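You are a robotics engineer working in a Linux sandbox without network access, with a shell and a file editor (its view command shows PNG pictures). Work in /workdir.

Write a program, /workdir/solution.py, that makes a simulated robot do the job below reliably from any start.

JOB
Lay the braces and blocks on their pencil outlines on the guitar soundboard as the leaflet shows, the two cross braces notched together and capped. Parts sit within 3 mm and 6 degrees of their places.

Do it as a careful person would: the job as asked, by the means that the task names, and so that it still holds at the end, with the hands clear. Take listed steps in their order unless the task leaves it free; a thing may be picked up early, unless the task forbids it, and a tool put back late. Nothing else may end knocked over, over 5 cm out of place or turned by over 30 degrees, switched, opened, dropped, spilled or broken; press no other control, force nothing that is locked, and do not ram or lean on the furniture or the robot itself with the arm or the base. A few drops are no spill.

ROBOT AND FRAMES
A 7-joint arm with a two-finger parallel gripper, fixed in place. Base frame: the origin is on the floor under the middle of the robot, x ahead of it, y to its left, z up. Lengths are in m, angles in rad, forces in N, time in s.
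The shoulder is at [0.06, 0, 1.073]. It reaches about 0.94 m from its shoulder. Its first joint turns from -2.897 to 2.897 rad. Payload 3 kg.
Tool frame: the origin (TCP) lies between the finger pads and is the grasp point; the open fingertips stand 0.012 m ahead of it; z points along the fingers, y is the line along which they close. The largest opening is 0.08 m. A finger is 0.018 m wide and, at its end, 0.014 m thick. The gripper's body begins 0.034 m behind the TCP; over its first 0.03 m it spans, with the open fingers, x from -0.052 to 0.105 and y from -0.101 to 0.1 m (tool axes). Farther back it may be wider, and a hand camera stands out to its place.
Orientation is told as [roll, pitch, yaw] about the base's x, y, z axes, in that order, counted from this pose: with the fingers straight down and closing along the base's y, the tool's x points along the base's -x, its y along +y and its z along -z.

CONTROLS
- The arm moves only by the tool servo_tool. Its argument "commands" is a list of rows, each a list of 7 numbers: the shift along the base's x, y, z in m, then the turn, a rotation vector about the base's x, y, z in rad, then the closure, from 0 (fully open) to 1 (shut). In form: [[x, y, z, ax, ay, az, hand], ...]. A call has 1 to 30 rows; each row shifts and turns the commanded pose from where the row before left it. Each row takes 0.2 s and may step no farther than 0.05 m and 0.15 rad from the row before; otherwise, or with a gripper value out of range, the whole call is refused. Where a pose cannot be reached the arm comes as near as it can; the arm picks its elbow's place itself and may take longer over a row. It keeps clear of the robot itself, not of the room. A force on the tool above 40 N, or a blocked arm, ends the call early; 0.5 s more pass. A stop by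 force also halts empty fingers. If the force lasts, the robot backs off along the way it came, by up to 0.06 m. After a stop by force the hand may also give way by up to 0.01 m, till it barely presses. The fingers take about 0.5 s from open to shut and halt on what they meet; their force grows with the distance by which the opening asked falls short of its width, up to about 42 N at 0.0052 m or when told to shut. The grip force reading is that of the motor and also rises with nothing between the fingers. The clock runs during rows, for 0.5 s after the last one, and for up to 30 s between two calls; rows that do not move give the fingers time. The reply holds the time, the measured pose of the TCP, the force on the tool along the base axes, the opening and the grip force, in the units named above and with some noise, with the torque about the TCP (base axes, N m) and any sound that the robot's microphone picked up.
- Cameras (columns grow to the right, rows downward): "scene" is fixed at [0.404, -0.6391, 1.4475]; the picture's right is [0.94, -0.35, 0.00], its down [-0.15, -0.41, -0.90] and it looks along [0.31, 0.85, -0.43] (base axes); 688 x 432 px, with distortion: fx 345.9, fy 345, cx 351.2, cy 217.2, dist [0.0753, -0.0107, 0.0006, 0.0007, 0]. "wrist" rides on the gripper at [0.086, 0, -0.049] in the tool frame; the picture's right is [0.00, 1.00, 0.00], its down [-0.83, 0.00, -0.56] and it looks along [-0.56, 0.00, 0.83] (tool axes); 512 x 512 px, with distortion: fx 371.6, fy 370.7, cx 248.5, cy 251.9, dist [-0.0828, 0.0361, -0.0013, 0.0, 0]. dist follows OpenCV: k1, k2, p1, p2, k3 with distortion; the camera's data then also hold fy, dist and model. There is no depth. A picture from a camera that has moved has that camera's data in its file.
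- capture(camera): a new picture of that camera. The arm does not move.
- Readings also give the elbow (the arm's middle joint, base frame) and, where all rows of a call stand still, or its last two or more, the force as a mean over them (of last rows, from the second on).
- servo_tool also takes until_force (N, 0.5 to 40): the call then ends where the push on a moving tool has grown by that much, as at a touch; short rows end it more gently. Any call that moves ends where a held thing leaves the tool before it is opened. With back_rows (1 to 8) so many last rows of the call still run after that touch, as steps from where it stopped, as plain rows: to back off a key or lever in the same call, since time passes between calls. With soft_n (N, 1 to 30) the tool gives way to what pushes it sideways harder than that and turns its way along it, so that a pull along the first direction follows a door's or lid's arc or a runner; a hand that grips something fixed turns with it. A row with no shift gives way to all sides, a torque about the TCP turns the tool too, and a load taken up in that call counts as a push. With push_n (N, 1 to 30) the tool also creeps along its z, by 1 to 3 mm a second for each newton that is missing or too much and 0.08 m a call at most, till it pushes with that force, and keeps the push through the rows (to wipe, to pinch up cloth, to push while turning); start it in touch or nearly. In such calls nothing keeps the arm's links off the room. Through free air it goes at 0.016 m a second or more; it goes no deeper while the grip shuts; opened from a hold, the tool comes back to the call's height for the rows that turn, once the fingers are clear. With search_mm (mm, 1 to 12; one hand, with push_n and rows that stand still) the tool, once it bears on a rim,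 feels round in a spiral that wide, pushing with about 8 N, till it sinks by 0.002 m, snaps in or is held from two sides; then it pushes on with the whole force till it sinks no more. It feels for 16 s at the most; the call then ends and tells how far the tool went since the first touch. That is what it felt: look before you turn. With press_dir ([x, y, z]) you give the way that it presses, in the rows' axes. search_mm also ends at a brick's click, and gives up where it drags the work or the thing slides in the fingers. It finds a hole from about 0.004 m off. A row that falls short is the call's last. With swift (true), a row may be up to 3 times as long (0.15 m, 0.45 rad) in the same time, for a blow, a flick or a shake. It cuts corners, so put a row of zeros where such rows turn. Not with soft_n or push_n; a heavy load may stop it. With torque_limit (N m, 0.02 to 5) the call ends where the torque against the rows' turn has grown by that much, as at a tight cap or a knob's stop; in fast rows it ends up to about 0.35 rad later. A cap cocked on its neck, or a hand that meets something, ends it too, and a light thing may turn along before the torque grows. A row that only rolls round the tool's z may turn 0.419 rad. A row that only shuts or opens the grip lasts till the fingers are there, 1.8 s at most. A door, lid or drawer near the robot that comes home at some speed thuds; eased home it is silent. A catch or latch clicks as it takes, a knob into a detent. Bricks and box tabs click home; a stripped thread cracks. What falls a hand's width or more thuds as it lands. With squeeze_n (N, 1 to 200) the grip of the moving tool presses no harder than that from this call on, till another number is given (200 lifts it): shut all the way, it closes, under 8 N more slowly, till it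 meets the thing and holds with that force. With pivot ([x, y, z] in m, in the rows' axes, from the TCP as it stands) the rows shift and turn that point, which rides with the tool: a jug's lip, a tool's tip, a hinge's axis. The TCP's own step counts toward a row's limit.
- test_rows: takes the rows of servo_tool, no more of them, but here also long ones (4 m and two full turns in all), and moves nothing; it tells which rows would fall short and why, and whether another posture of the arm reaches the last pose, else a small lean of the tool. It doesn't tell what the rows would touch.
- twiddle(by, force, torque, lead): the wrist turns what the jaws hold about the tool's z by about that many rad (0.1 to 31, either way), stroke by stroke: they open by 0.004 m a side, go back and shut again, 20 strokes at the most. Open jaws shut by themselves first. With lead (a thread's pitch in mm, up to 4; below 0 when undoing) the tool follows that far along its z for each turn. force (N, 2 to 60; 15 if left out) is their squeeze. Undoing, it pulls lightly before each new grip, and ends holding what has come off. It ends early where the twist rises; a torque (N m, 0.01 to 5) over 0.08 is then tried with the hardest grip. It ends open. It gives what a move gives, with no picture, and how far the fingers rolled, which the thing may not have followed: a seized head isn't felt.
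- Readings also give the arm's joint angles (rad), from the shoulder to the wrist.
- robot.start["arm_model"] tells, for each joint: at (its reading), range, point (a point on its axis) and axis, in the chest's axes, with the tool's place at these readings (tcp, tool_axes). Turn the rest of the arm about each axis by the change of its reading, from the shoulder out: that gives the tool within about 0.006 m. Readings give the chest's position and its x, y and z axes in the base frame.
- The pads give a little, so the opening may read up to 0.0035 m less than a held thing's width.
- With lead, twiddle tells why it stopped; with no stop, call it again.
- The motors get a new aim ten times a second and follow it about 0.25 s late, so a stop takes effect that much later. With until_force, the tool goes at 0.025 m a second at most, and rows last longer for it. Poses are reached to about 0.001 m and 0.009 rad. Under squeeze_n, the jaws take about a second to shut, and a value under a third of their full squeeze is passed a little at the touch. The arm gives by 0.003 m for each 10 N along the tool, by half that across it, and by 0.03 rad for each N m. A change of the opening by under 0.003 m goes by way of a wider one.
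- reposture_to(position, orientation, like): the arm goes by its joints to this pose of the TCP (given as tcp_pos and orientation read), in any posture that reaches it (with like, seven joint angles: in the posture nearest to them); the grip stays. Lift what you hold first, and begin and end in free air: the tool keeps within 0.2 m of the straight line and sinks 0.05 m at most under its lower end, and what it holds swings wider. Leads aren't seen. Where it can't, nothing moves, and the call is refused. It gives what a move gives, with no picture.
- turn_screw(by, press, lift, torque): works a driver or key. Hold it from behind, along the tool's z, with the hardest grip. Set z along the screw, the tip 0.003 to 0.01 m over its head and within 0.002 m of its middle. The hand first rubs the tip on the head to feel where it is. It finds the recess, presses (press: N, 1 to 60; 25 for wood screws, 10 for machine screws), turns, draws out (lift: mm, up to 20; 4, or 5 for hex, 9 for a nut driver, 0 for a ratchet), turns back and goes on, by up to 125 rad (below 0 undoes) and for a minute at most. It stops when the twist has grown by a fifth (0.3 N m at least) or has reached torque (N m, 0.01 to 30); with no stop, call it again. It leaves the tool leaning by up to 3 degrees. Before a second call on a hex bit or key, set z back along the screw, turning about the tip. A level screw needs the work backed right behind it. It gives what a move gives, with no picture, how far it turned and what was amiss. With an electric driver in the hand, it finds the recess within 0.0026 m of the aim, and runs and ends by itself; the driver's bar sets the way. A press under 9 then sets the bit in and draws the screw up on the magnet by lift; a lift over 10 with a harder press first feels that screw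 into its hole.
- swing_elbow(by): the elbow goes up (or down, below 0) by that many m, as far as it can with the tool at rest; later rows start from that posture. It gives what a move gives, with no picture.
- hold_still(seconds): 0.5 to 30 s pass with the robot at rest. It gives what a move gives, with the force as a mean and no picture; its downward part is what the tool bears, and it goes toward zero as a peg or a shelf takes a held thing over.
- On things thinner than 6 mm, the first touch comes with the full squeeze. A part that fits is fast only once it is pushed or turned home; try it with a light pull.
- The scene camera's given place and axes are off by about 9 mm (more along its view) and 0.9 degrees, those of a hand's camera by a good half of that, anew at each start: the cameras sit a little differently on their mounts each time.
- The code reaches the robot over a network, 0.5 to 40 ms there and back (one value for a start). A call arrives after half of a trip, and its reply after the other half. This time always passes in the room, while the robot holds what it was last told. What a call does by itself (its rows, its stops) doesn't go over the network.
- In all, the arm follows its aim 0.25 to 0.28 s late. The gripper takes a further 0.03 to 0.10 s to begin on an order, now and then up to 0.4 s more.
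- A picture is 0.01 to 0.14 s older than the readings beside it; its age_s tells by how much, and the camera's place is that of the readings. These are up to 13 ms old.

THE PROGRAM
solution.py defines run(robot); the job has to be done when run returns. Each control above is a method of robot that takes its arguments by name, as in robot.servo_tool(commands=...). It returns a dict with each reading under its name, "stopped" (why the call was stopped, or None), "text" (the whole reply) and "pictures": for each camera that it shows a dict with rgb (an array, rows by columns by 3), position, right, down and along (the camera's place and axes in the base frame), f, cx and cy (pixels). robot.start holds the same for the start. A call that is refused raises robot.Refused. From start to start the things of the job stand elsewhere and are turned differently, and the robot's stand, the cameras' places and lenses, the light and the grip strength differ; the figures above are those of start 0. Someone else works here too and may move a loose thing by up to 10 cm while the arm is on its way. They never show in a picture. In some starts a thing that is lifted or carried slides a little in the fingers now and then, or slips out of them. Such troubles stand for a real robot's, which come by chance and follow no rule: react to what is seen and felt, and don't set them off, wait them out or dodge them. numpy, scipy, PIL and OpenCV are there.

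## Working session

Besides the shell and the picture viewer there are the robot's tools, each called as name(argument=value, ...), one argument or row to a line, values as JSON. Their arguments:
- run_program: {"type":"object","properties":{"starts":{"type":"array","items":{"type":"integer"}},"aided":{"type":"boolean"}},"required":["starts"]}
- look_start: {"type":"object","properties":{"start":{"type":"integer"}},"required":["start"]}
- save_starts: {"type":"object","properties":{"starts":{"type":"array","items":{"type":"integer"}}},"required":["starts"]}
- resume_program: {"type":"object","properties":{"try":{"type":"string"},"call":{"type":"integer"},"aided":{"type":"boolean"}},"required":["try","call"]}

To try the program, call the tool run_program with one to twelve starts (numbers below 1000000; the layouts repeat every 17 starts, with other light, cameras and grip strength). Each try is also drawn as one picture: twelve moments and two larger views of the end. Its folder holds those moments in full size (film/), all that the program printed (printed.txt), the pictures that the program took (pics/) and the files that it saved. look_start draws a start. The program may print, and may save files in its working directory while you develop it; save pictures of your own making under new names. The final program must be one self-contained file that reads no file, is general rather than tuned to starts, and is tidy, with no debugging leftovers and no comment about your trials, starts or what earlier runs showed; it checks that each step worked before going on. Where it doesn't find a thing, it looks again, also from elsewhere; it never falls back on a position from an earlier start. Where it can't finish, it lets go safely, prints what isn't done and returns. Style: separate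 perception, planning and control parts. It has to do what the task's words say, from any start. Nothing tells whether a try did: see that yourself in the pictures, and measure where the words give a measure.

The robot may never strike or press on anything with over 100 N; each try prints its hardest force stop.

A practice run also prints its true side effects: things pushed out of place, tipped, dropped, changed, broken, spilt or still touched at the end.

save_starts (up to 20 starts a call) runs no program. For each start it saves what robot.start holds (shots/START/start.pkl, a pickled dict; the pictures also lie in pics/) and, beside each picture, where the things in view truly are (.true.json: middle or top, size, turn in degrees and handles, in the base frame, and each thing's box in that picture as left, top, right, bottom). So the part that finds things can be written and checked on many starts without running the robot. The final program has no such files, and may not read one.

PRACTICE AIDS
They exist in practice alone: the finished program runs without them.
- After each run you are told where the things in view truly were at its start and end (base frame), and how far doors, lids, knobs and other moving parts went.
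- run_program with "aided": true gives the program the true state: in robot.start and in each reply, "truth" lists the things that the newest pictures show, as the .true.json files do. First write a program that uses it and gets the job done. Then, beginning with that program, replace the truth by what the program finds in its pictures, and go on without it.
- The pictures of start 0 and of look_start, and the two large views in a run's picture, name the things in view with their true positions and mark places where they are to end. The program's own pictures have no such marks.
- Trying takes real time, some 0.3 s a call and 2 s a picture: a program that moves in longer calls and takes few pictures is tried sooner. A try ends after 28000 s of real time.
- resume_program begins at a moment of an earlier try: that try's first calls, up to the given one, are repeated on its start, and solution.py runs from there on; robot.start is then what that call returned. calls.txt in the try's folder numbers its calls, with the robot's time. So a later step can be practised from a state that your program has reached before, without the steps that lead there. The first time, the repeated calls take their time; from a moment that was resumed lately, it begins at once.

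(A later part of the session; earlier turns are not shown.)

```bash
cd /workdir; cat src/10_drawing.py src/30_parts.py
```

```text
# ======================================================================================
# The job's drawing: the parts, their places and the things that they lie among
# ======================================================================================

QUARTER_TURNS = sorted(np.round(Rotation.create_group("O").as_matrix()), key=lambda m: (-m[2, 2], -m[0, 0]))


class Shape:
    """A part's body: a side profile (x, z, in mm) of one width, or a flat plan (x, y).

    Its origin is in the middle of the face that goes on the soundboard.  Twins are the turns
    that leave the body as it is; stances are its poses at rest on the plane z = 0 with the
    long side along x, the upright one first.
    """

    def __init__(self, name, wood, profile, depth, flat=False):
        self.name, self.wood = name, wood
        self.tone = "spruce" if wood == "spruce" else "dark"
        profile = np.array(profile, float) * MM
        depth *= MM
        count = len(profile)
        if flat:
            ends = [at_height(profile, z) for z in (0, depth)]
        else:
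            ends = [at_height(profile, y)[:, [0, 2, 1]] for y in (depth / 2, -depth / 2)]
        self.corners = np.vstack(ends)
        self.size = np.ptp(self.corners, axis=0)
        self.middle = np.array([0, 0, self.size[2] / 2])
        ring = list(range(count))
        self.faces = [ring[::-1], [count + i for i in ring]]
        self.faces += [[i, (i + 1) % count, (i + 1) % count + count, i + count] for i in ring]
        self.normals = unit(np.array([
            np.cross(self.corners[f], np.roll(self.corners[f], -1, axis=0)).sum(axis=0)
            for f in self.faces]))
        self.footprint = profile if flat else rectangle(*self.size[:2])
        sides = {edge: number for number, face in enumerate(self.faces)
                 for edge in zip(face, np.roll(face, -1))}
        self.edges = np.array([(*edge, number, sides[edge[::-1]]) for edge, number in sides.items()])
        self.twins = [twin for twin in (self.turned(axes) for axes in QUARTER_TURNS)
                      if self.distance(twin, np.eye(4)) < 0.1 * MM]
        self.stances = [np.eye(4)]
        for axes in QUARTER_TURNS:
            spans = np.abs(axes) @ self.size
            stance = shift(z=spans[2] / 2) @ frame(axes=axes) @ shift(*-self.middle)
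            if (spans[0] >= spans[1] and spans[2] < 5 * spans[1]
                    and all(self.distance(stance, other) > 0.1 * MM for other in self.stances)):
                self.stances.append(stance)

    @functools.cache
    def skin(self, spacing):
        """Points all over the body's surface."""
        points = []
        for face, normal in zip(self.faces, self.normals):
            corners = self.corners[face]
            along = unit(corners[1] - corners[0])
            axes = frame(corners[0], np.array([along, np.cross(normal, along), normal]).T)
            outline = apply(inverse(axes), corners)[:, :2]
            grid = Grid(axes, *zip(outline.min(axis=0), outline.max(axis=0)), spacing)
            points += [grid.points()[encloses(outline, grid.local(*np.indices(grid.shape)))],
                       along_outline(corners, spacing)[0], corners]
        return np.vstack(points)

    def turned(self, axes):
        return shift(*self.middle) @ frame(axes=axes) @ shift(*-self.middle)

    def distance(self, pose, other):
        """How far the body's corners in one pose are from the nearest ones in the other."""
        gaps = apply(pose, self.corners)[:, None] - apply(other, self.corners)
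        return np.linalg.norm(gaps, axis=2).min(axis=1).max()


def box(name, wood, length, width, height):
    return Shape(name, wood, rectangle(length, height, y=height / 2), width)


def tapered(name, length, width, height):
    end, shoulder = length / 2, 0.3 * length
    return Shape(name, "spruce", [(-end, 0), (end, 0), (end, 2.5), (shoulder, height),
                                  (-shoulder, height), (-end, 2.5)], width)


def cross_brace(name, notch_up, only_notch=False):
    near, far = NOTCH_AT / MM - 4.2, NOTCH_AT / MM + 4.2
    under = [] if notch_up else [(near, 0), (near, 7.7), (far, 7.7), (far, 0)]
    over = [(far, 15), (far, 7.3), (near, 7.3), (near, 15)] if notch_up else []
    if only_notch:
        return Shape(name, "spruce", [(near - 3, 0), *under, (far + 3, 0), (far + 3, 15), *over, (near - 3, 15)], 7)
    return Shape(name, "spruce", [(-150, 0), *under, (150, 0), (150, 2.5), (87, 12.8), (52, 9.8),
                                  (10, 15), *over, (-60, 15), (-113, 12.5), (-150, 2.5)], 7)


NOTCH_AT = -28 * MM
PLATE = Shape("bridge plate", "rosewood", [(-69, -16), (69, -16), (33.8, 16), (-33.8, 16)], 4, True)
FLAT = box("wide flat brace", "spruce", 168, 16, 5)
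STRIP = box("soundhole strip", "spruce", 46, 10, 6)
SHORT = box("short soundhole block", "spruce", 24, 7, 9)
LOWER = cross_brace("lower cross brace", notch_up=True)
UPPER = cross_brace("upper cross brace", notch_up=False)
CAP = box("lap cap", "rosewood", 36, 7, 5)
THICK = tapered("thick upper bar", 194, 10, 16)
TONE = tapered("long tone bar", 204, 6, 12)
FINGER = tapered("finger brace", 50, 6, 10)
NECK = box("neck block", "mahogany", 52, 28, 56)
TAIL = box("tail block", "mahogany", 56, 16, 56)
BLOCKS = (NECK, TAIL)
ON_THE_LAP = (UPPER, CAP)
LOOKALIKES = [(THICK, TONE), (FINGER, STRIP)]
NOTCHES = {LOWER: cross_brace("notch", True, only_notch=True), UPPER: cross_brace("notch", False, only_notch=True)}
RISERS = {shape: box("riser", "walnut", 0.55 * shape.size[0] / MM, 11, 8) for shape in (PLATE, FLAT, STRIP, CAP)}

# In the leaflet's order: shape, x, y, z in mm and turn in degrees, in the board frame.
PLACES = [(shape, shift(x * MM, y * MM, z * MM) @ turn(z=np.radians(angle)))
          for shape, x, y, z, angle in [
    (FLAT, 0, 146, 0, 0), (PLATE, 0, -54, 0, 0),
    (SHORT, 0, 25.6, 0, 0), (STRIP, 52, 90, 0, 90), (STRIP, -52, 90, 0, 90),
    (LOWER, 20.81, -18.74, 0, -42),
    (UPPER, -20.81, -18.74, 0, -138),
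    (CAP, 0, 0, 15, -42),
    (THICK, 0, 123, 0, 0),
    (TONE, 11, -114.9, 0, -12.3), (TONE, -17, -148, 0, -15),
    (FINGER, 98, -46.5, 0, 48), (FINGER, 66.85, -18.35, 0, 48),
    (FINGER, -66.85, -18.35, 0, -48), (FINGER, -98, -46.5, 0, -48),
    (NECK, 0, 174, 0, 0), (TAIL, 0, -195, 0, 0)]]

HALF_SOUNDBOARD = np.array([
    (0, -209), (53, -205), (74, -200), (99, -190), (120, -175), (132, -160), (142, -140),
    (146, -115), (145, -90), (137, -60), (124, -30), (106, 0), (98, 20), (95, 40), (98, 60),
    (107, 90), (112, 115), (109, 140), (103, 160), (91, 175), (77, 185), (57, 190)]) * MM
SOUNDBOARD = np.vstack([HALF_SOUNDBOARD, [(0, 0.1925)], HALF_SOUNDBOARD[:0:-1] * (-1, 1)])
SOUNDHOLE = circle(0.0385, y=0.070)
WORKBOARD = rectangle(0.315, 0.442, y=-0.009)
CLAMPS = [circle(0.012, side * x, y) for side in (1, -1) for x, y in ((0.1165, 0.14), (0.1105, -0.191))]
BENCH_FRONT = -0.204
MAT_SIZE = np.array([0.329, 0.199])
LEAFLET_WIDTH, LEAFLET_DEPTH, LEAFLET_HEIGHT, LEAFLET_SLOPE = 0.415, 0.3, 0.29, 1.8

# Heights over the soundboard's face, and that face's usual height as a first guess.
BENCH_Z, MAT_Z, RISER_Z, WORKBOARD_Z, CLAMP_Z, TRAY_Z = -0.024, -0.012, -0.004, -0.003, 0.007, 0.011
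LAP_Z = 0.015
USUAL_HEIGHT = 0.76

# The robot: tool axes with the fingers down, the hand camera's usual seat, and the shoulder.
FINGERS_DOWN = frame(axes=np.diag([-1.0, 1.0, -1.0]))
CAMERA_SEAT = shift(0.086, 0, -0.049) @ turn(y=-0.598) @ turn(z=np.pi / 2)
SHOULDER = np.array([0.06, 0.0, 1.073])
FINGERTIP, FULL_OPENING = 0.012, 0.08


# ======================================================================================
# Perception: the parts
# ======================================================================================

@dataclass(eq=False)
class Part:
    shape: Shape
    pose: np.ndarray
    fit: float = 0.0        # how well the pictures bear out its outline, from 0 to 1
    seen: float = 0.0       # how many whole outlines' worth the pictures show
    sure: bool = False      # whether close views have told it from the shapes that look like it
    setbacks: list = field(default_factory=list)    # the kind and the tool's pose of each step that failed on it

    def setbacks_at(self, kind, tool):
        return sum(kind is other and np.linalg.norm((pose - tool)[:3, 3]) < 0.012 for other, pose in self.setbacks)

    @property
    def middle(self):
        return apply(self.pose, self.shape.middle)

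    @property
    def corners(self):
        return apply(self.pose, self.shape.corners)

    @property
    def level(self):
        """A frame in the part's middle, with z up and x along its longest level side."""
        spans = self.pose[:2, :3] * self.shape.size
        x, y = spans[:, np.linalg.norm(spans, axis=0).argmax()]
        return shift(*self.middle) @ turn(z=np.arctan2(y, x))

    @property
    def stance(self):
        """The number of the stance that it is nearest to; 0 is upright."""
        return int(np.argmax([max(round((self.pose @ twin @ inverse(stance))[2, 2], 6) for twin in self.shape.twins)
                              for stance in self.shape.stances]))

    def ray_depths(self, eye, points, margin):
        """Where the rays from eye meet the part's box (1 at the points); inf where they miss."""
        start = apply(inverse(self.pose), eye) - self.shape.middle
        steps = (points - eye) @ self.pose[:3, :3] + 1e-12
        half = np.sign(steps) * (self.shape.size / 2 + margin)
        entry, leave = ((-half - start) / steps).max(axis=1), ((half - start) / steps).min(axis=1)
        return np.where(entry < leave, entry, np.inf)

    def silhouette(self, view, image, value):
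        pixels = view.project(self.corners)
        if np.abs(pixels - view.centre).max() < 1.3 * view.focal[0]:
            for face in self.shape.faces:
                fill(image, pixels[face], value)


def visible_edges(part, view, others, spacing):
    """Sample the edges of the part's faces that look toward the camera.

    Gives points, their pixels, the outward directions in the picture, whether each is on
    the outline or a crease, and how many pixels of plain face lie beside it.
    """
    shape, eye, corners = part.shape, view.pose[:3, 3], part.corners
    normals = shape.normals @ part.pose[:3, :3].T
    anchors = corners[[face[0] for face in shape.faces]]
    facing = (normals * unit(eye - anchors)).sum(axis=1)
    first, second, own, beside = shape.edges.T
    crease = facing[beside] > 0
    keep = (facing[own] > 0) & ~(crease & ((own > beside) | ((normals[own] * normals[beside]).sum(axis=1) > 0.5)))
    lengths = np.linalg.norm(corners[second] - corners[first], axis=1)
    counts = keep * np.ceil(lengths / spacing).astype(int)
    edge = np.repeat(np.arange(len(counts)), counts)
    share = (np.arange(len(edge)) - np.repeat(np.cumsum(counts) - counts, counts) + 1) / (counts[edge] + 1)
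    along = (corners[second] - corners[first])[edge]
    points, along = corners[first][edge] + share[:, None] * along, unit(along)
    pixels = view.project(points)
    outward = unit(view.project(points + 0.1 * MM * along) - pixels)[:, ::-1] * (-1, 1)
    room = np.full(len(edge), np.inf)
    for faces, counted in ((own[edge], True), (beside[edge], crease[edge])):
        inward = np.cross(normals[faces], along)
        depth = np.abs(inward @ part.pose[:3, :3]) @ shape.size
        width = np.abs(((view.project(points + 0.1 * MM * inward) - pixels) * outward).sum(axis=1))
        room = np.where(counted, np.minimum(room, width * depth / (0.1 * MM)), room)
    good = (view.shows(pixels + 3 * outward) & view.shows(pixels - 3 * outward)
            & (sample(view.relief, pixels, cv2.INTER_NEAREST) < points[:, 2]))
    for other in others:
        depths = other.ray_depths(eye, points, 0.7 * MM)
        good &= depths > (1e6 if other.shape.tone == shape.tone else 0.99)
    return points[good], pixels[good], outward[good], ~crease[edge][good], room[good]


def measure_edges(part, view, others, reach, sharp):
    """Search the picture across the part's edges.

    Gives the points, how far out each edge was found (pixels, nan where not) and the pixels
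    per metre of motion.  The plain search follows the wood's colour; the sharp one finds the
    steepest step, also along creases.
    """
    spacing = float(np.clip(part.shape.size[0] / 40, 1.2 * MM, 3 * MM))
    points, pixels, outward, outline, room = visible_edges(part, view, others, spacing)
    keep = room > 3 if sharp else outline
    points, pixels, outward, outline = points[keep], pixels[keep], outward[keep], outline[keep]
    if not len(points):
        return points, np.zeros(0), points
    steps = np.arange(-reach - 2.5, reach + 2.6, 0.5)
    line = pixels[:, None] + outward[:, None] * steps[:, None]
    wood = ndimage.uniform_filter1d(view.amount(part.shape.tone, line), 3, axis=1)
    response = wood[:, 2:-8] - wood[:, 8:-2]
    least = 0.3
    if sharp:
        colours = sample(view.smooth, line, cv2.INTER_CUBIC)
        steepness = np.linalg.norm(colours[:, 4:-6] - colours[:, 6:-4], axis=2)
        gate = np.where(outline, response.max(axis=1) > least, True)
        response = steepness * gate[:, None] * np.where(outline[:, None], np.clip(response / least, 0, 1), 1)
        least = 5.0
    else:
        response = response * (1 - 0.3 * np.abs(steps[5:-5]) / reach)
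    index, inside = peak_offsets(response)
    offsets = np.where(inside & (response.max(axis=1) > least), index * 0.5 - reach, np.nan)
    slopes = np.stack([((view.project(points + 0.1 * MM * axis) - pixels) * outward).sum(axis=1)
                       for axis in np.eye(3)], axis=1) / (0.1 * MM)
    return points, offsets, slopes


FREE = np.array([0.02, 0.02, 0.02, 0.3, 0.3, 0.3])
NO_ROLL = FREE * (1, 1, 1, 1e-4, 1, 1)
RESTING = FREE * (1, 1, 1e-4, 1e-4, 1e-4, 1)


def fit_part(part, views, others, slack, reaches, sharp=False, axes=None):
    """Move the part till its edges lie on those in the pictures.

    slack tells how freely it shifts along and turns about the axes (its level frame by
    default); reaches are the search distances in pixels, one for each round.
    """
    part = Part(part.shape, part.pose)
    others = [o for o in others if np.linalg.norm(o.middle - part.middle)
              < (o.shape.size[0] + part.shape.size[0]) / 2 + 0.07]
    views = [v for v in views if v.shows(v.project(np.vstack([part.corners, part.middle]))).any()]
    pivot = part.level if axes is None else axes
    start, values = part.pose, np.zeros(7)
    stiffness = 1 / np.square(np.r_[slack, 0.05])
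    for reach in reaches:
        found = [measure_edges(part, view, others, reach, sharp) for view in views]
        if not sum(np.isfinite(offsets).sum() for _, offsets, _ in found) > 8:
            return part
        points, offsets, slopes = (np.concatenate(a) for a in zip(*found))
        good = np.isfinite(offsets)
        points, offsets = apply(inverse(pivot), points[good]), offsets[good]
        slopes = slopes[good] @ pivot[:3, :3]
        slopes = np.c_[slopes, np.cross(points - values[:3], slopes), np.ones(len(points))]
        step = -values * (np.arange(7) == 6)
        for spread in np.maximum(np.array([0.6, 0.3, 0.15]) * reach, 0.35 if sharp else 0.7):
            errors = offsets - values[6] - slopes @ step
            weights = 1 / (spread ** 2 + errors ** 2)
            step += np.linalg.solve(slopes.T @ (slopes * weights[:, None]) + np.diag(stiffness),
                                    slopes.T @ (weights * errors) - stiffness * (values + step))
        values += step
        part.pose = pivot @ twist(values[:6]) @ inverse(pivot) @ start
    return judge(part, views, others)


def judge(part, views, others):
    """Set how well the pictures bear out the part's outline, and how much of it they show."""
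    offsets = np.concatenate([measure_edges(part, view, others, 4, False)[1] for view in views] + [[]])
    if len(offsets) > 8:
        swell = np.clip(np.median(np.nan_to_num(offsets)), -0.7, 0.7)
        part.fit = np.nan_to_num(np.exp(-np.square((offsets - swell) / 1.5))).mean()
        part.seen = len(offsets) * np.clip(part.shape.size[0] / 40, 1.2 * MM, 3 * MM) / (2 * part.shape.size[:2].sum())
    return part


def levelled(part):
    """The part's pose, turned about its middle till a face is level."""
    axes = part.pose[:3, :3]
    top = axes[:, np.abs(axes[2]).argmax()]
    righting = unit(np.cross(top * np.sign(top[2]), UP)) * np.arctan2(np.hypot(*top[:2]), abs(top[2]))
    return shift(*part.middle) @ turn(*righting) @ shift(*-part.middle) @ part.pose


def set_level(part, bench, within):
    """The part laid exactly flat on the surface under it; None if it is too far from that."""
    pose = levelled(part)
    local = apply(inverse(bench.board) @ pose, part.shape.skin(0.005))
    surfaces = set(bench.ground_at(local).tolist())
    if part.shape in RISERS and np.isclose(max(surfaces), MAT_Z):
        surfaces.add(RISER_Z)
    if part.shape is CAP:
        surfaces.add(LAP_Z)
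    drop = min((local[:, 2].min() - z for z in surfaces), key=abs)
    if max(part.shape.distance(pose, part.pose), abs(drop)) > within:
        return None
    return Part(part.shape, shift(z=-drop) @ pose, part.fit, part.seen)


def crispness(part, views, others):
    """How closely the steepest steps in the pictures follow the part's edges, from 0 to 1."""
    offsets = np.concatenate([measure_edges(part, view, others, 2.5, True)[1] for view in views] + [[]])
    return np.nan_to_num(np.exp(-np.square(offsets + 0.3))).sum() / max(len(offsets), 20)


def slid_into_place(part, views, others):
    """The part, shifted along its length if its wood is plainly seen to lie farther along."""
    length, step = part.shape.size[0], 2 * MM
    count = round(length / step)
    ends = part.shape.corners[np.abs(part.shape.corners[:, 0]) > 0.49 * length]
    spine = apply(part.pose, np.outer(np.arange(3 * count + 1) * step - 1.5 * length, (1, 0, 0)) + (0, 0, ends[:, 2].max() - MM))
    votes = np.zeros(len(spine))
    for view in views:
        pixels = view.project(spine)
        shown = view.shows(pixels) & (sample(view.relief, pixels, cv2.INTER_NEAREST) < spine[:, 2])
        for other in others:
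            shown &= other.ray_depths(view.pose[:3, 3], spine, MM) > (1e6 if other.shape.tone == part.shape.tone else 1)
        votes += shown * (2 * view.amount(part.shape.tone, pixels) - 1)
    offsets = np.arange(-count, count + 1) * step
    scores = np.convolve(np.clip(votes, -1, 1), np.ones(count + 1), "valid") * step - 0.02 * np.abs(offsets)
    if part.shape.tone != "spruce" or scores.max() < scores[count] + 0.008:
        return part
    return replace(part, pose=part.pose @ shift(offsets[scores.argmax()]))


def identify(part, views, others, bench):
    """Measure a part in close views, trying each stance of each shape that it may be taken for.

    The fit of the part that is returned is its crispness.
    """
    slack = FREE if part.shape in BLOCKS else NO_ROLL
    shapes = next((group for group in LOOKALIKES if part.shape in group and not part.sure), [part.shape])
    rough = slid_into_place(fit_part(part, views, others, slack, (14, 10, 6)), views, others)
    upright = min((rough.pose @ part.shape.turned(axes) for axes in QUARTER_TURNS),
                  key=lambda pose: np.abs(pose - rough.level)[:3, :3].sum())
    options = []
    for shape in shapes:
        for stance in shape.stances:
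            guess = Part(shape, upright @ shift(*part.shape.middle) @ frame(axes=stance[:3, :3]) @ shift(*-shape.middle))
            guess = fit_part(guess, views, others, slack, (10, 6, 4))
            for start, freedom, favour in ((guess, FREE, 0), (set_level(guess, bench, 4.5 * MM), RESTING, 0.15)):
                if start:
                    option = fit_part(start, views, others, freedom, (4, 3, 2, 1.5), sharp=True)
                    option.fit = crispness(option, views, others)
                    options.append((option.fit + favour, option))
    best = max(options, key=lambda option: option[0])[1]
    if best.shape in NOTCHES and not part.sure:
        best.shape = max(NOTCHES, key=lambda shape: crispness(Part(NOTCHES[shape], best.pose), views, others))
    return best


def overhead(views, grid, material, heights, known=()):
    """For each cell: the best share of views that show this material at one height, and that height.

    What the bench or known parts hide counts for nothing; the share is nan where no view shows the cell.
    """
    layers = []
    for view in views:
        hidden = np.zeros_like(view.clear)
        for part in known:
            part.silhouette(view, hidden, 1)
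        clear = view.clear * (1 - widened(hidden, 5))
        layers.append([cv2.undistort(image, view.matrix, view.lens)
                       for image in (np.dstack([view.masks[material] * clear, 255 * clear]), view.relief)])
    best, level = np.full(grid.shape, -1, np.float32), np.zeros(grid.shape)
    for z in heights:
        cells = np.array([[0, grid.cell, grid.origin[0]], [grid.cell, 0, grid.origin[1]], [0, 0, z], [0, 0, 1]])
        total = np.zeros((*grid.shape, 2), np.float32)
        for view, (layer, relief) in zip(views, layers):
            total += cv2.warpPerspective(layer * (relief < grid.pose[2, 3] + z)[..., None],
                                         view.matrix @ (inverse(view.pose) @ grid.pose @ cells)[:3],
                                         grid.shape[::-1], flags=cv2.INTER_LINEAR | cv2.WARP_INVERSE_MAP)
        share = np.where(total[..., 1] > 0.9 * 255, total[..., 0] / (total[..., 1] + 0.2 * 255), -1)
        level[share > best], best = z, np.maximum(best, share)
    return np.where(best < 0, np.nan, best), level


def longest_bar(points):
    """The points (x, y, z) that make the longest straight bar among these."""
    best = np.zeros(len(points), bool)
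    for angle in np.radians(np.arange(0, 180, 1.5)):
        across = points[:, :2] @ (-np.sin(angle), np.cos(angle))
        counts, edges = np.histogram(across, np.arange(across.min(), across.max() + 0.004, 0.002))
        band = np.abs(across - edges[np.convolve(counts, np.ones(4))[2:len(counts) + 2].argmax()] - 0.002) < 0.01
        if band.sum() > best.sum():
            best = band
    return points[best]


def guesses(shape, points, ground, lenient):
    """Poses in which this shape could be the blob of points (in the board frame)."""
    centre = points.mean(axis=0)
    x, y = np.linalg.eigh(np.cov(points[:, :2].T))[1][:, 1]
    axes = shift(*centre[:2]) @ turn(z=np.arctan2(y, x))
    local = apply(inverse(axes), points)
    low, high = local[:, 0].min(), local[:, 0].max()
    for stance in shape.stances:
        length, width, height = np.abs(stance[:3, :3]) @ shape.size
        spare, stance = high - low - length, shift(z=-height / 2) @ stance
        if shape in BLOCKS:
            if -0.02 < spare < 0.05:
                for angle in np.radians(np.arange(0, 180, 30)):
                    yield axes @ shift(z=ground(centre[:2]) + height / 2 + lenient * 0.012) @ turn(z=angle) @ stance
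            continue
        if -0.012 < spare < 0.02:
            middles = [(low + high) / 2]
        elif lenient and spare > -0.6 * length:
            middles = [low + length / 2, high - length / 2]
        else:
            continue
        rise, level = np.polyfit(local[:, 0], local[:, 2], 1) if length > 0.1 else (0, centre[2])
        for middle, angle in itertools.product(middles, (0, np.pi) if shape is PLATE else (0,)):
            yield (axes @ shift(middle, 0, level + rise * middle) @ turn(y=-np.arctan(rise))
                   @ turn(z=angle) @ stance)


def blobs(views, bench, tone, stout, known):
    """The patches of one wood that the views agree on, as points in the board frame; blocks make stout ones."""
    grid = bench.search_grid
    heights = np.arange(-0.008, 0.05, 0.012) if stout else np.arange(-0.021, 0.018, 0.003)
    share, height = overhead(views, grid, tone, heights, known)
    wood = (share > 0.68) & bench.searched()
    bridged = cv2.morphologyEx(wood.astype(np.uint8), cv2.MORPH_CLOSE, np.ones((15, 15))) > 0
    joined = wood | bridged & np.isnan(share)
    labels, _ = ndimage.label(opened(joined, 7) if stout else joined, np.ones((3, 3)))
    for rows, columns in ndimage.value_indices(labels * wood, ignore_value=0).values():
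        points = np.c_[grid.local(rows, columns), height[rows, columns]]
        if len(points) >= 15:
            yield longest_bar(points) if tone == "spruce" else points


def find_parts(views, bench, wanted, known, within=lambda points: True):
    """Find as many of the wanted shapes as the views show, apart from the known parts."""
    wanted, found = list(wanted), []
    for lenient in (False, True, True):
        options, kinds = [], {}
        for shape in dict.fromkeys(wanted):
            kinds.setdefault((shape.tone, shape in BLOCKS), []).append(shape)
        for (tone, stout), shapes in kinds.items():
            for points, shape in itertools.product(filter(within, blobs(views, bench, tone, stout, known + found)), shapes):
                slack = FREE if shape in (*BLOCKS, PLATE) else NO_ROLL
                for guess in guesses(shape, points, bench.ground_at, lenient):
                    part = fit_part(Part(shape, bench.board @ guess), views, known + found, slack, (10, 6, 4))
                    if part.fit > 0.33:
                        part = fit_part(part, views, known + found, slack, (4, 3, 2), sharp=True)
                        part.fit = crispness(part, views, known + found)
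                        options.append(part)
        for part in sorted(options, key=lambda p: -p.fit):
            if (part.fit > 0.4 and part.seen > 0.6 and part.shape in wanted and bench.bears(part)
                    and not any(overlap(part, other) for other in known + found)):
                wanted.remove(part.shape)
                found.append(part)
    return found


def overlap(part, other):
    """Whether two parts claim the same room."""
    small, large = sorted((part, other), key=lambda p: p.shape.size.prod())
    spine = np.outer(np.linspace(-0.45, 0.45, 19), small.shape.size * (1, 0, 0)) + small.shape.middle
    local = apply(inverse(large.pose) @ small.pose, spine) - large.shape.middle
    return (np.abs(local) < large.shape.size / 2 + 0.001).all(axis=1).mean() > 0.3
```

```bash
cd /workdir; cat dev/lib.py dev/det.py dev/opts.py; cat src/40_bench.py
```

```text
import sys,pickle,glob,time,os,json
sys.path.insert(0,'/workdir/dev')
from mont import mont
for _f in sorted(glob.glob('/workdir/src/*.py')): exec(compile(open(_f).read(),_f,'exec'))
np.set_printoptions(suppress=True,linewidth=170,precision=3)
NAMES={'rosewood bridge plate':PLATE,'wide flat brace':FLAT,'soundhole strip':STRIP,'short soundhole block':SHORT,'lower cross brace':LOWER,'upper cross brace':UPPER,'rosewood lap cap':CAP,'thick upper bar':THICK,'long tone bar':TONE,'neck block':NECK,'tail block':TAIL,'finger brace':FINGER}
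class Rec:
    def __init__(self,i):
        f=i if isinstance(i,str) and not i.isdigit() else f'/workdir/rec/{i}.pkl'
        if os.path.isdir(f): f+='/rec.pkl'
        self.r=r=pickle.load(open(f,'rb')); self.log=r['log']; self.tags=[l['tag'] for l in self.log]
        if self.log[0]['pic'] is None:
            with open(os.path.dirname(f)+'/pics.pkl','rb') as g:
                for l in self.log: l['pic']=pickle.load(g)
        self.calviews=[self.raw(n) for n,t in enumerate(self.tags) if t=='cal']
        self.cal=Calibration(self.calviews,r['board']); self.board=self.cal.board
        self.truth=[]
        for l in [r]+[l for l in self.log if l['tag'] in('cal','survey')][:25]:
            for t in l['truth'] or []:
                if t['name'] in NAMES and not any(t['name']==u['name'] and np.allclose(t['centre'],u['centre'],atol=0.003) for u in self.truth): self.truth.append(t)
    def raw(self,n): l=self.log[n]; return View(l['pic'],l['tool'],l['opening'])
    bench=None
    def view(self,n):
        v=self.cal.correct(self.raw(n))
        if self.bench: self.bench.mark_relief(v)
        return v
    def views(self,tag,most=30): return [self.view(n) for n in [n for n,t in enumerate(self.tags) if t==tag][:most]]
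def tpose(t):
    s=NAMES[t['name']]; yaw=t['yaw']+(90 if s in(PLATE,NECK,TAIL) else 0)
    return shift(*t['centre'])@turn(z=np.radians(yaw))@shift(*-s.middle)
def u8(a): return np.clip(a,0,255).astype(np.uint8)[...,::-1].copy()
def draw(part,view,size=330,others=(),marks=None,gain=1.3):
    px=view.project(part.corners); c=(px.max(0)+px.min(0))/2; h=min(np.ptp(px,axis=0).max()/2+14,256); c=np.clip(c,h,512-h); k=size/(2*h)
    M=np.array([[k,0,(h-c[0])*k],[0,k,(h-c[1])*k]])
    im=cv2.warpAffine(u8(view.smooth*gain),M,(size,size),flags=cv2.INTER_CUBIC)
    pts,pix,out,ol,room=visible_edges(part,view,others,0.002)
    for p,o in zip(pix,ol): cv2.circle(im,tuple(np.round((M@[*p,1])*16).astype(int)),10,(255,255,0) if o else (255,0,255),-1,cv2.LINE_AA,4)
    return im
SH={s.name:s for s in NAMES.values()}
def scene(i):
    r=pickle.load(open(f'/workdir/rec/{i}.scene','rb')); b=Bench(r['board']); b.ground=np.round(r['ground'].astype(np.float32),3); b.mats=r['mats']
    return Kinematics(pickle.load(open(f'/workdir/shots/{i%17}/start.pkl','rb'))),b,[Part(SH[n],p) for n,p in r['parts']]
def desc(p,b):
    loc=inverse(b.board)@p.pose
    return '%s %s up %s'%(p.shape.name,(apply(inverse(b.board),p.middle)*1e3).round(1),loc[2,:3].round(2))
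def state(run,n,kin=None):
    """kinematics, bench, parts of a logged run at the last snapshot with at most n pictures"""
    R=Rec(run); R.bench=b=Bench(R.board,R.views('survey')); st=[s for s in R.r['states'] if s[0]<=n][-1]
    for size,pose in st[2]: b.add_riser(Part(min(RISERS.values(),key=lambda s:np.abs(s.size-size).sum()),pose))
    i=int(run.split('start')[-1])%17
    return R,Kinematics(pickle.load(open(f'/workdir/shots/{i}/start.pkl','rb'))),b,[Part(SH[m],p,sure=s) for m,p,s in st[1]]
def show(g,b):
    if g is None: return 'None'
    if isinstance(g,Drag): return 'DRAG '+desc(g.part,b)+' at %s to %s'%tuple((apply(inverse(b.board),q[:3,3])*1e3).round(1) for q in (g.start,g.end))+' open %.2f'%g.opening
    return '%s -> %s hold %s lean %.0f/%.0f w %.0f/%.0f cost %.1f'%(g.part.shape.name,desc(Part(g.part.shape,g.goal),b)[len(g.part.shape.name):],(g.hold[:3,3]*1e3).round(1),*(np.degrees(np.arccos(np.clip(-(q@g.hold)[2,2],-1,1))) for q in (g.part.pose,g.goal)),g.width*1e3,g.opening*1e3,g.cost)+(' askew %.0f'%np.degrees(g.askew) if g.askew else '')
def settle(p,b):
    q=set_level(p,b,0.012)
    if q: p.pose=q.pose
def chain(kin,b,parts,p,goal,loose=None):
    for k in range(6):
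        t=time.time(); g=plan_move(kin,b,parts,loose or parts,p,goal); print('   ',show(g,b),'%.1fs'%(time.time()-t),flush=True)
        if g is None: return False
        g.part.pose=g.goal; settle(g.part,b)
        if lies_at(p,goal,0.001): return True
exec(open('dev/lib.py').read())
def report(parts,truth,verbose=False):
    used=set()
    for t in truth:
        s=NAMES[t['name']]; c=np.array(t['centre'])
        if not parts: print('   MISSING',t['name']); continue
        p=min(parts,key=lambda p:np.linalg.norm(p.middle-c)); d=(p.middle-c)*1e3; used.add(p)
        tilt=np.degrees(np.arccos(np.clip(p.pose[2,2],-1,1)))
        yaw=np.degrees(np.arctan2(p.pose[1,0],p.pose[0,0]))-t['yaw']-(90 if s in(PLATE,NECK,TAIL) else 0)
        per=360 if s in(LOWER,UPPER,PLATE) else 180; yaw=(yaw+per/2)%per-per/2
        bad=p.shape is not s or np.abs(d).max()>2.5 or abs(tilt-t['tilt'])>4 or abs(yaw)>4 
        if bad or verbose: print('  ','BAD' if bad else '   ',t['name'],'->',p.shape.name,d.round(1),'tilt',round(tilt,1),t['tilt'],'yaw',round(yaw,1),'fit %.2f seen %.1f'%(p.fit,p.seen))
    for p in parts:
        if p not in used and p.shape is not FINGER: print('   extra',p.shape.name,p.middle,'fit %.2f'%p.fit)
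if __name__=='__main__':
  for i in sys.argv[2:]:
    R=Rec(i); vs=R.views('survey',18); t=time.time()
    b=Bench(R.board,vs); t1=time.time()
    parts=find_parts(vs,b,[s for s,_ in PLACES],[])
    print(i,len(parts),'t %.1f %.1f'%(t1-t,time.time()-t1),[(m[:2,3].round(3),float(np.degrees(rotation_vector(m))[2].round(1))) for m in b.mats],flush=True)
    report(parts,R.truth,sys.argv[1]=='v'); print('   fits',' '.join('%s %.2f'%(p.shape.name[:3],p.fit) for p in parts)); pickle.dump([(p.shape.name,p.pose) for p in parts],open(f'rec/{i}.parts','wb')); del R,vs
# opts.py run:pic ... : the options of identify for the close views that end at this picture
exec(open('dev/lib.py').read())
_c=crispness
def crispness(part,views,others):
    r=_c(part,views,others); print('     ',desc(part,R.bench),'crisp %.2f'%r); OPT.append((r,part)); return r
ims=[]
for a in sys.argv[1:]:
    run,n=a.split(':'); n=int(n); R,kin,b,parts=state('runs/'+run,n-1); idx=[i for i in range(n) if R.tags[i]==R.tags[n-1]][-3:]
    vs=[R.view(i) for i in idx]; c=apply(vs[0].pose,(0,0,0.17))
    aim=lambda p:np.linalg.norm(vs[0].project(p.middle)-vs[0].centre); p=min(parts,key=aim); OPT=[]
    t=min((t for t in R.log[idx[0]]['truth'] or [] if 'centre' in t),key=lambda t:np.linalg.norm(t['centre']-p.middle),default=None)
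    print(a,desc(p,b),t and ((apply(inverse(b.board),t['centre'])*1e3).round(1),t['tilt']))
    f=identify(p,vs,[q for q in parts if q is not p]+b.risers,b); print('   =>',desc(f,b))
    ims.append(np.hstack([draw(f,v,220) for v in vs]+[cv2.resize(draw(Part(f.shape,f.pose),v,220,others=[Part(NECK,v.pose@shift(0,0,0.0))])[...],(220,220)) for v in vs]))
cv2.imwrite('v/o.png',np.vstack(ims))
# ======================================================================================
# Perception: the bench that the parts lie on
# ======================================================================================

def enclosing_box(points):
    """The level pose and size of the smallest rectangle round these points, long side along x."""
    centre, size, angle = cv2.minAreaRect(np.float32(points / MM))
    return (shift(*np.array(centre) * MM) @ turn(z=np.radians(angle + 90 * (size[1] > size[0]))),
            np.sort(size)[::-1] * MM)


def find_leaflet(views, grid):
    """The middle of the leaflet's foot in the board frame, x toward its back; None if unseen."""
    paper = np.nan_to_num(overhead(views, grid, "paper", [BENCH_Z])[0])
    best, foot = 0.25, None
    for angle in np.radians(np.arange(-40, 40.1, 1)):
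        turned = Grid(turn(z=angle), (0.05, 0.45), (-0.6, 0.6), 0.003)
        image = sample(paper, grid.pixels(turned.points()), border=cv2.BORDER_CONSTANT)
        band = cv2.blur(image, (round(LEAFLET_WIDTH / turned.cell), 3))
        scores = band[4:] - band[:-4]
        row, column = np.unravel_index(scores.argmax(), scores.shape)
        if scores[row, column] > best:
            best, foot = scores[row, column], turned.pose @ shift(*turned.local(row + 2, column))
    return foot


class Bench:
    """Heights of all that stays put (mats, workboard, tray, leaflet), in the board frame."""

    def __init__(self, board, views=()):
        self.board = board
        self.grid = Grid(board, (-0.45, 0.6), (-0.9, 0.9), 0.001)
        self.search_grid = Grid(board, (BENCH_FRONT - 0.03, 0.42), (-0.78, 0.78), 0.0015)
        self.ground = np.full(self.grid.shape, BENCH_Z, np.float32)
        self.mats, self.risers = [], []
        for polygon, z in [(WORKBOARD, WORKBOARD_Z), (SOUNDBOARD, 0), (SOUNDHOLE, WORKBOARD_Z),
                           *((clamp, CLAMP_Z) for clamp in CLAMPS)]:
            self.grid.paint(self.ground, polygon, z)
        if views:
            self.add_mats(views)
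            self.add_tray(views)
            self.add_leaflet(views)

    def add_mats(self, views):
        felt = overhead(views, self.search_grid, "felt", [MAT_Z])[0] > 0.5
        felt = cv2.morphologyEx(opened(felt, 5), cv2.MORPH_CLOSE, np.ones((19, 19)))
        self.mats = [enclosing_box(patch)[0] for patch in self.search_grid.patches(felt, 0.03)]
        for mat in self.mats:
            self.grid.paint(self.ground, placed_outline(mat, rectangle(*MAT_SIZE)), MAT_Z)

    def add_tray(self, views):
        yellow = overhead(views, self.search_grid, "yellow", [TRAY_Z - 0.003])[0] > 0.6
        for patch in self.search_grid.patches(opened(yellow, 25), 0.005):
            pose, size = enclosing_box(patch)
            self.grid.paint(self.ground, placed_outline(pose, rectangle(*size + 0.004)), TRAY_Z)

    def add_leaflet(self, views):
        self.leaflet = find_leaflet(views, self.search_grid)
        if self.leaflet is not None:
            for back in np.arange(-0.004, LEAFLET_HEIGHT / LEAFLET_SLOPE, 0.002):
                slab = rectangle(LEAFLET_DEPTH - back, LEAFLET_WIDTH + 0.02, x=(LEAFLET_DEPTH + back) / 2)
                self.grid.paint(self.ground, placed_outline(self.leaflet, slab), BENCH_Z + LEAFLET_SLOPE * (back + 0.008))

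    def mark_relief(self, view):
        """Tell the view where the mats and the workboard hide what lies beside them."""
        slabs = [(placed_outline(mat, rectangle(*MAT_SIZE)), MAT_Z) for mat in self.mats] + [(WORKBOARD, WORKBOARD_Z)]
        view.relief[:] = 0
        for outline, z in slabs:
            pixels = view.project(apply(self.board, at_height(along_outline(outline, 0.004)[0], z)))
            fill(view.relief, pixels, self.board[2, 3] + z - 4 * MM)

    def add_riser(self, riser):
        if not any(overlap(riser, other) for other in self.risers):
            self.risers.append(riser)
            self.grid.paint(self.ground, placed_outline(inverse(self.board) @ riser.pose, riser.shape.footprint), RISER_Z)

    def note_riser_under(self, part):
        """Enter the block under a thin part that lies raised over a mat."""
        pose = inverse(self.board) @ part.pose
        if part.shape in RISERS and pose[2, 2] > 0.999 and abs(pose[2, 3] - RISER_Z) < 0.5 * MM:
            self.add_riser(Part(RISERS[part.shape], part.pose @ shift(z=MAT_Z - RISER_Z)))

    def ground_at(self, local):
        return sample(self.ground, self.grid.pixels(np.atleast_2d(local)), cv2.INTER_NEAREST).squeeze()

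    def bears(self, part):
        """Whether the part neither sinks into the bench nor floats far over it."""
        local = apply(inverse(self.board) @ part.pose, part.shape.skin(0.01))
        lowest = np.min([self.ground_at(local[:, :2] + aside) for aside in rectangle(0.008, 0.008)], axis=0)
        sunk = (local[:, 2] < lowest - 0.006) & (local[:, 0] > BENCH_FRONT)
        return sunk.mean() < 0.05 and (local[:, 2] - self.ground_at(local)).min() < 0.025

    def searched(self):
        """The cells of the search grid in which a part can lie."""
        cells = self.search_grid.local(*np.indices(self.search_grid.shape))
        return self.ground_at(cells) < TRAY_Z - MM
```

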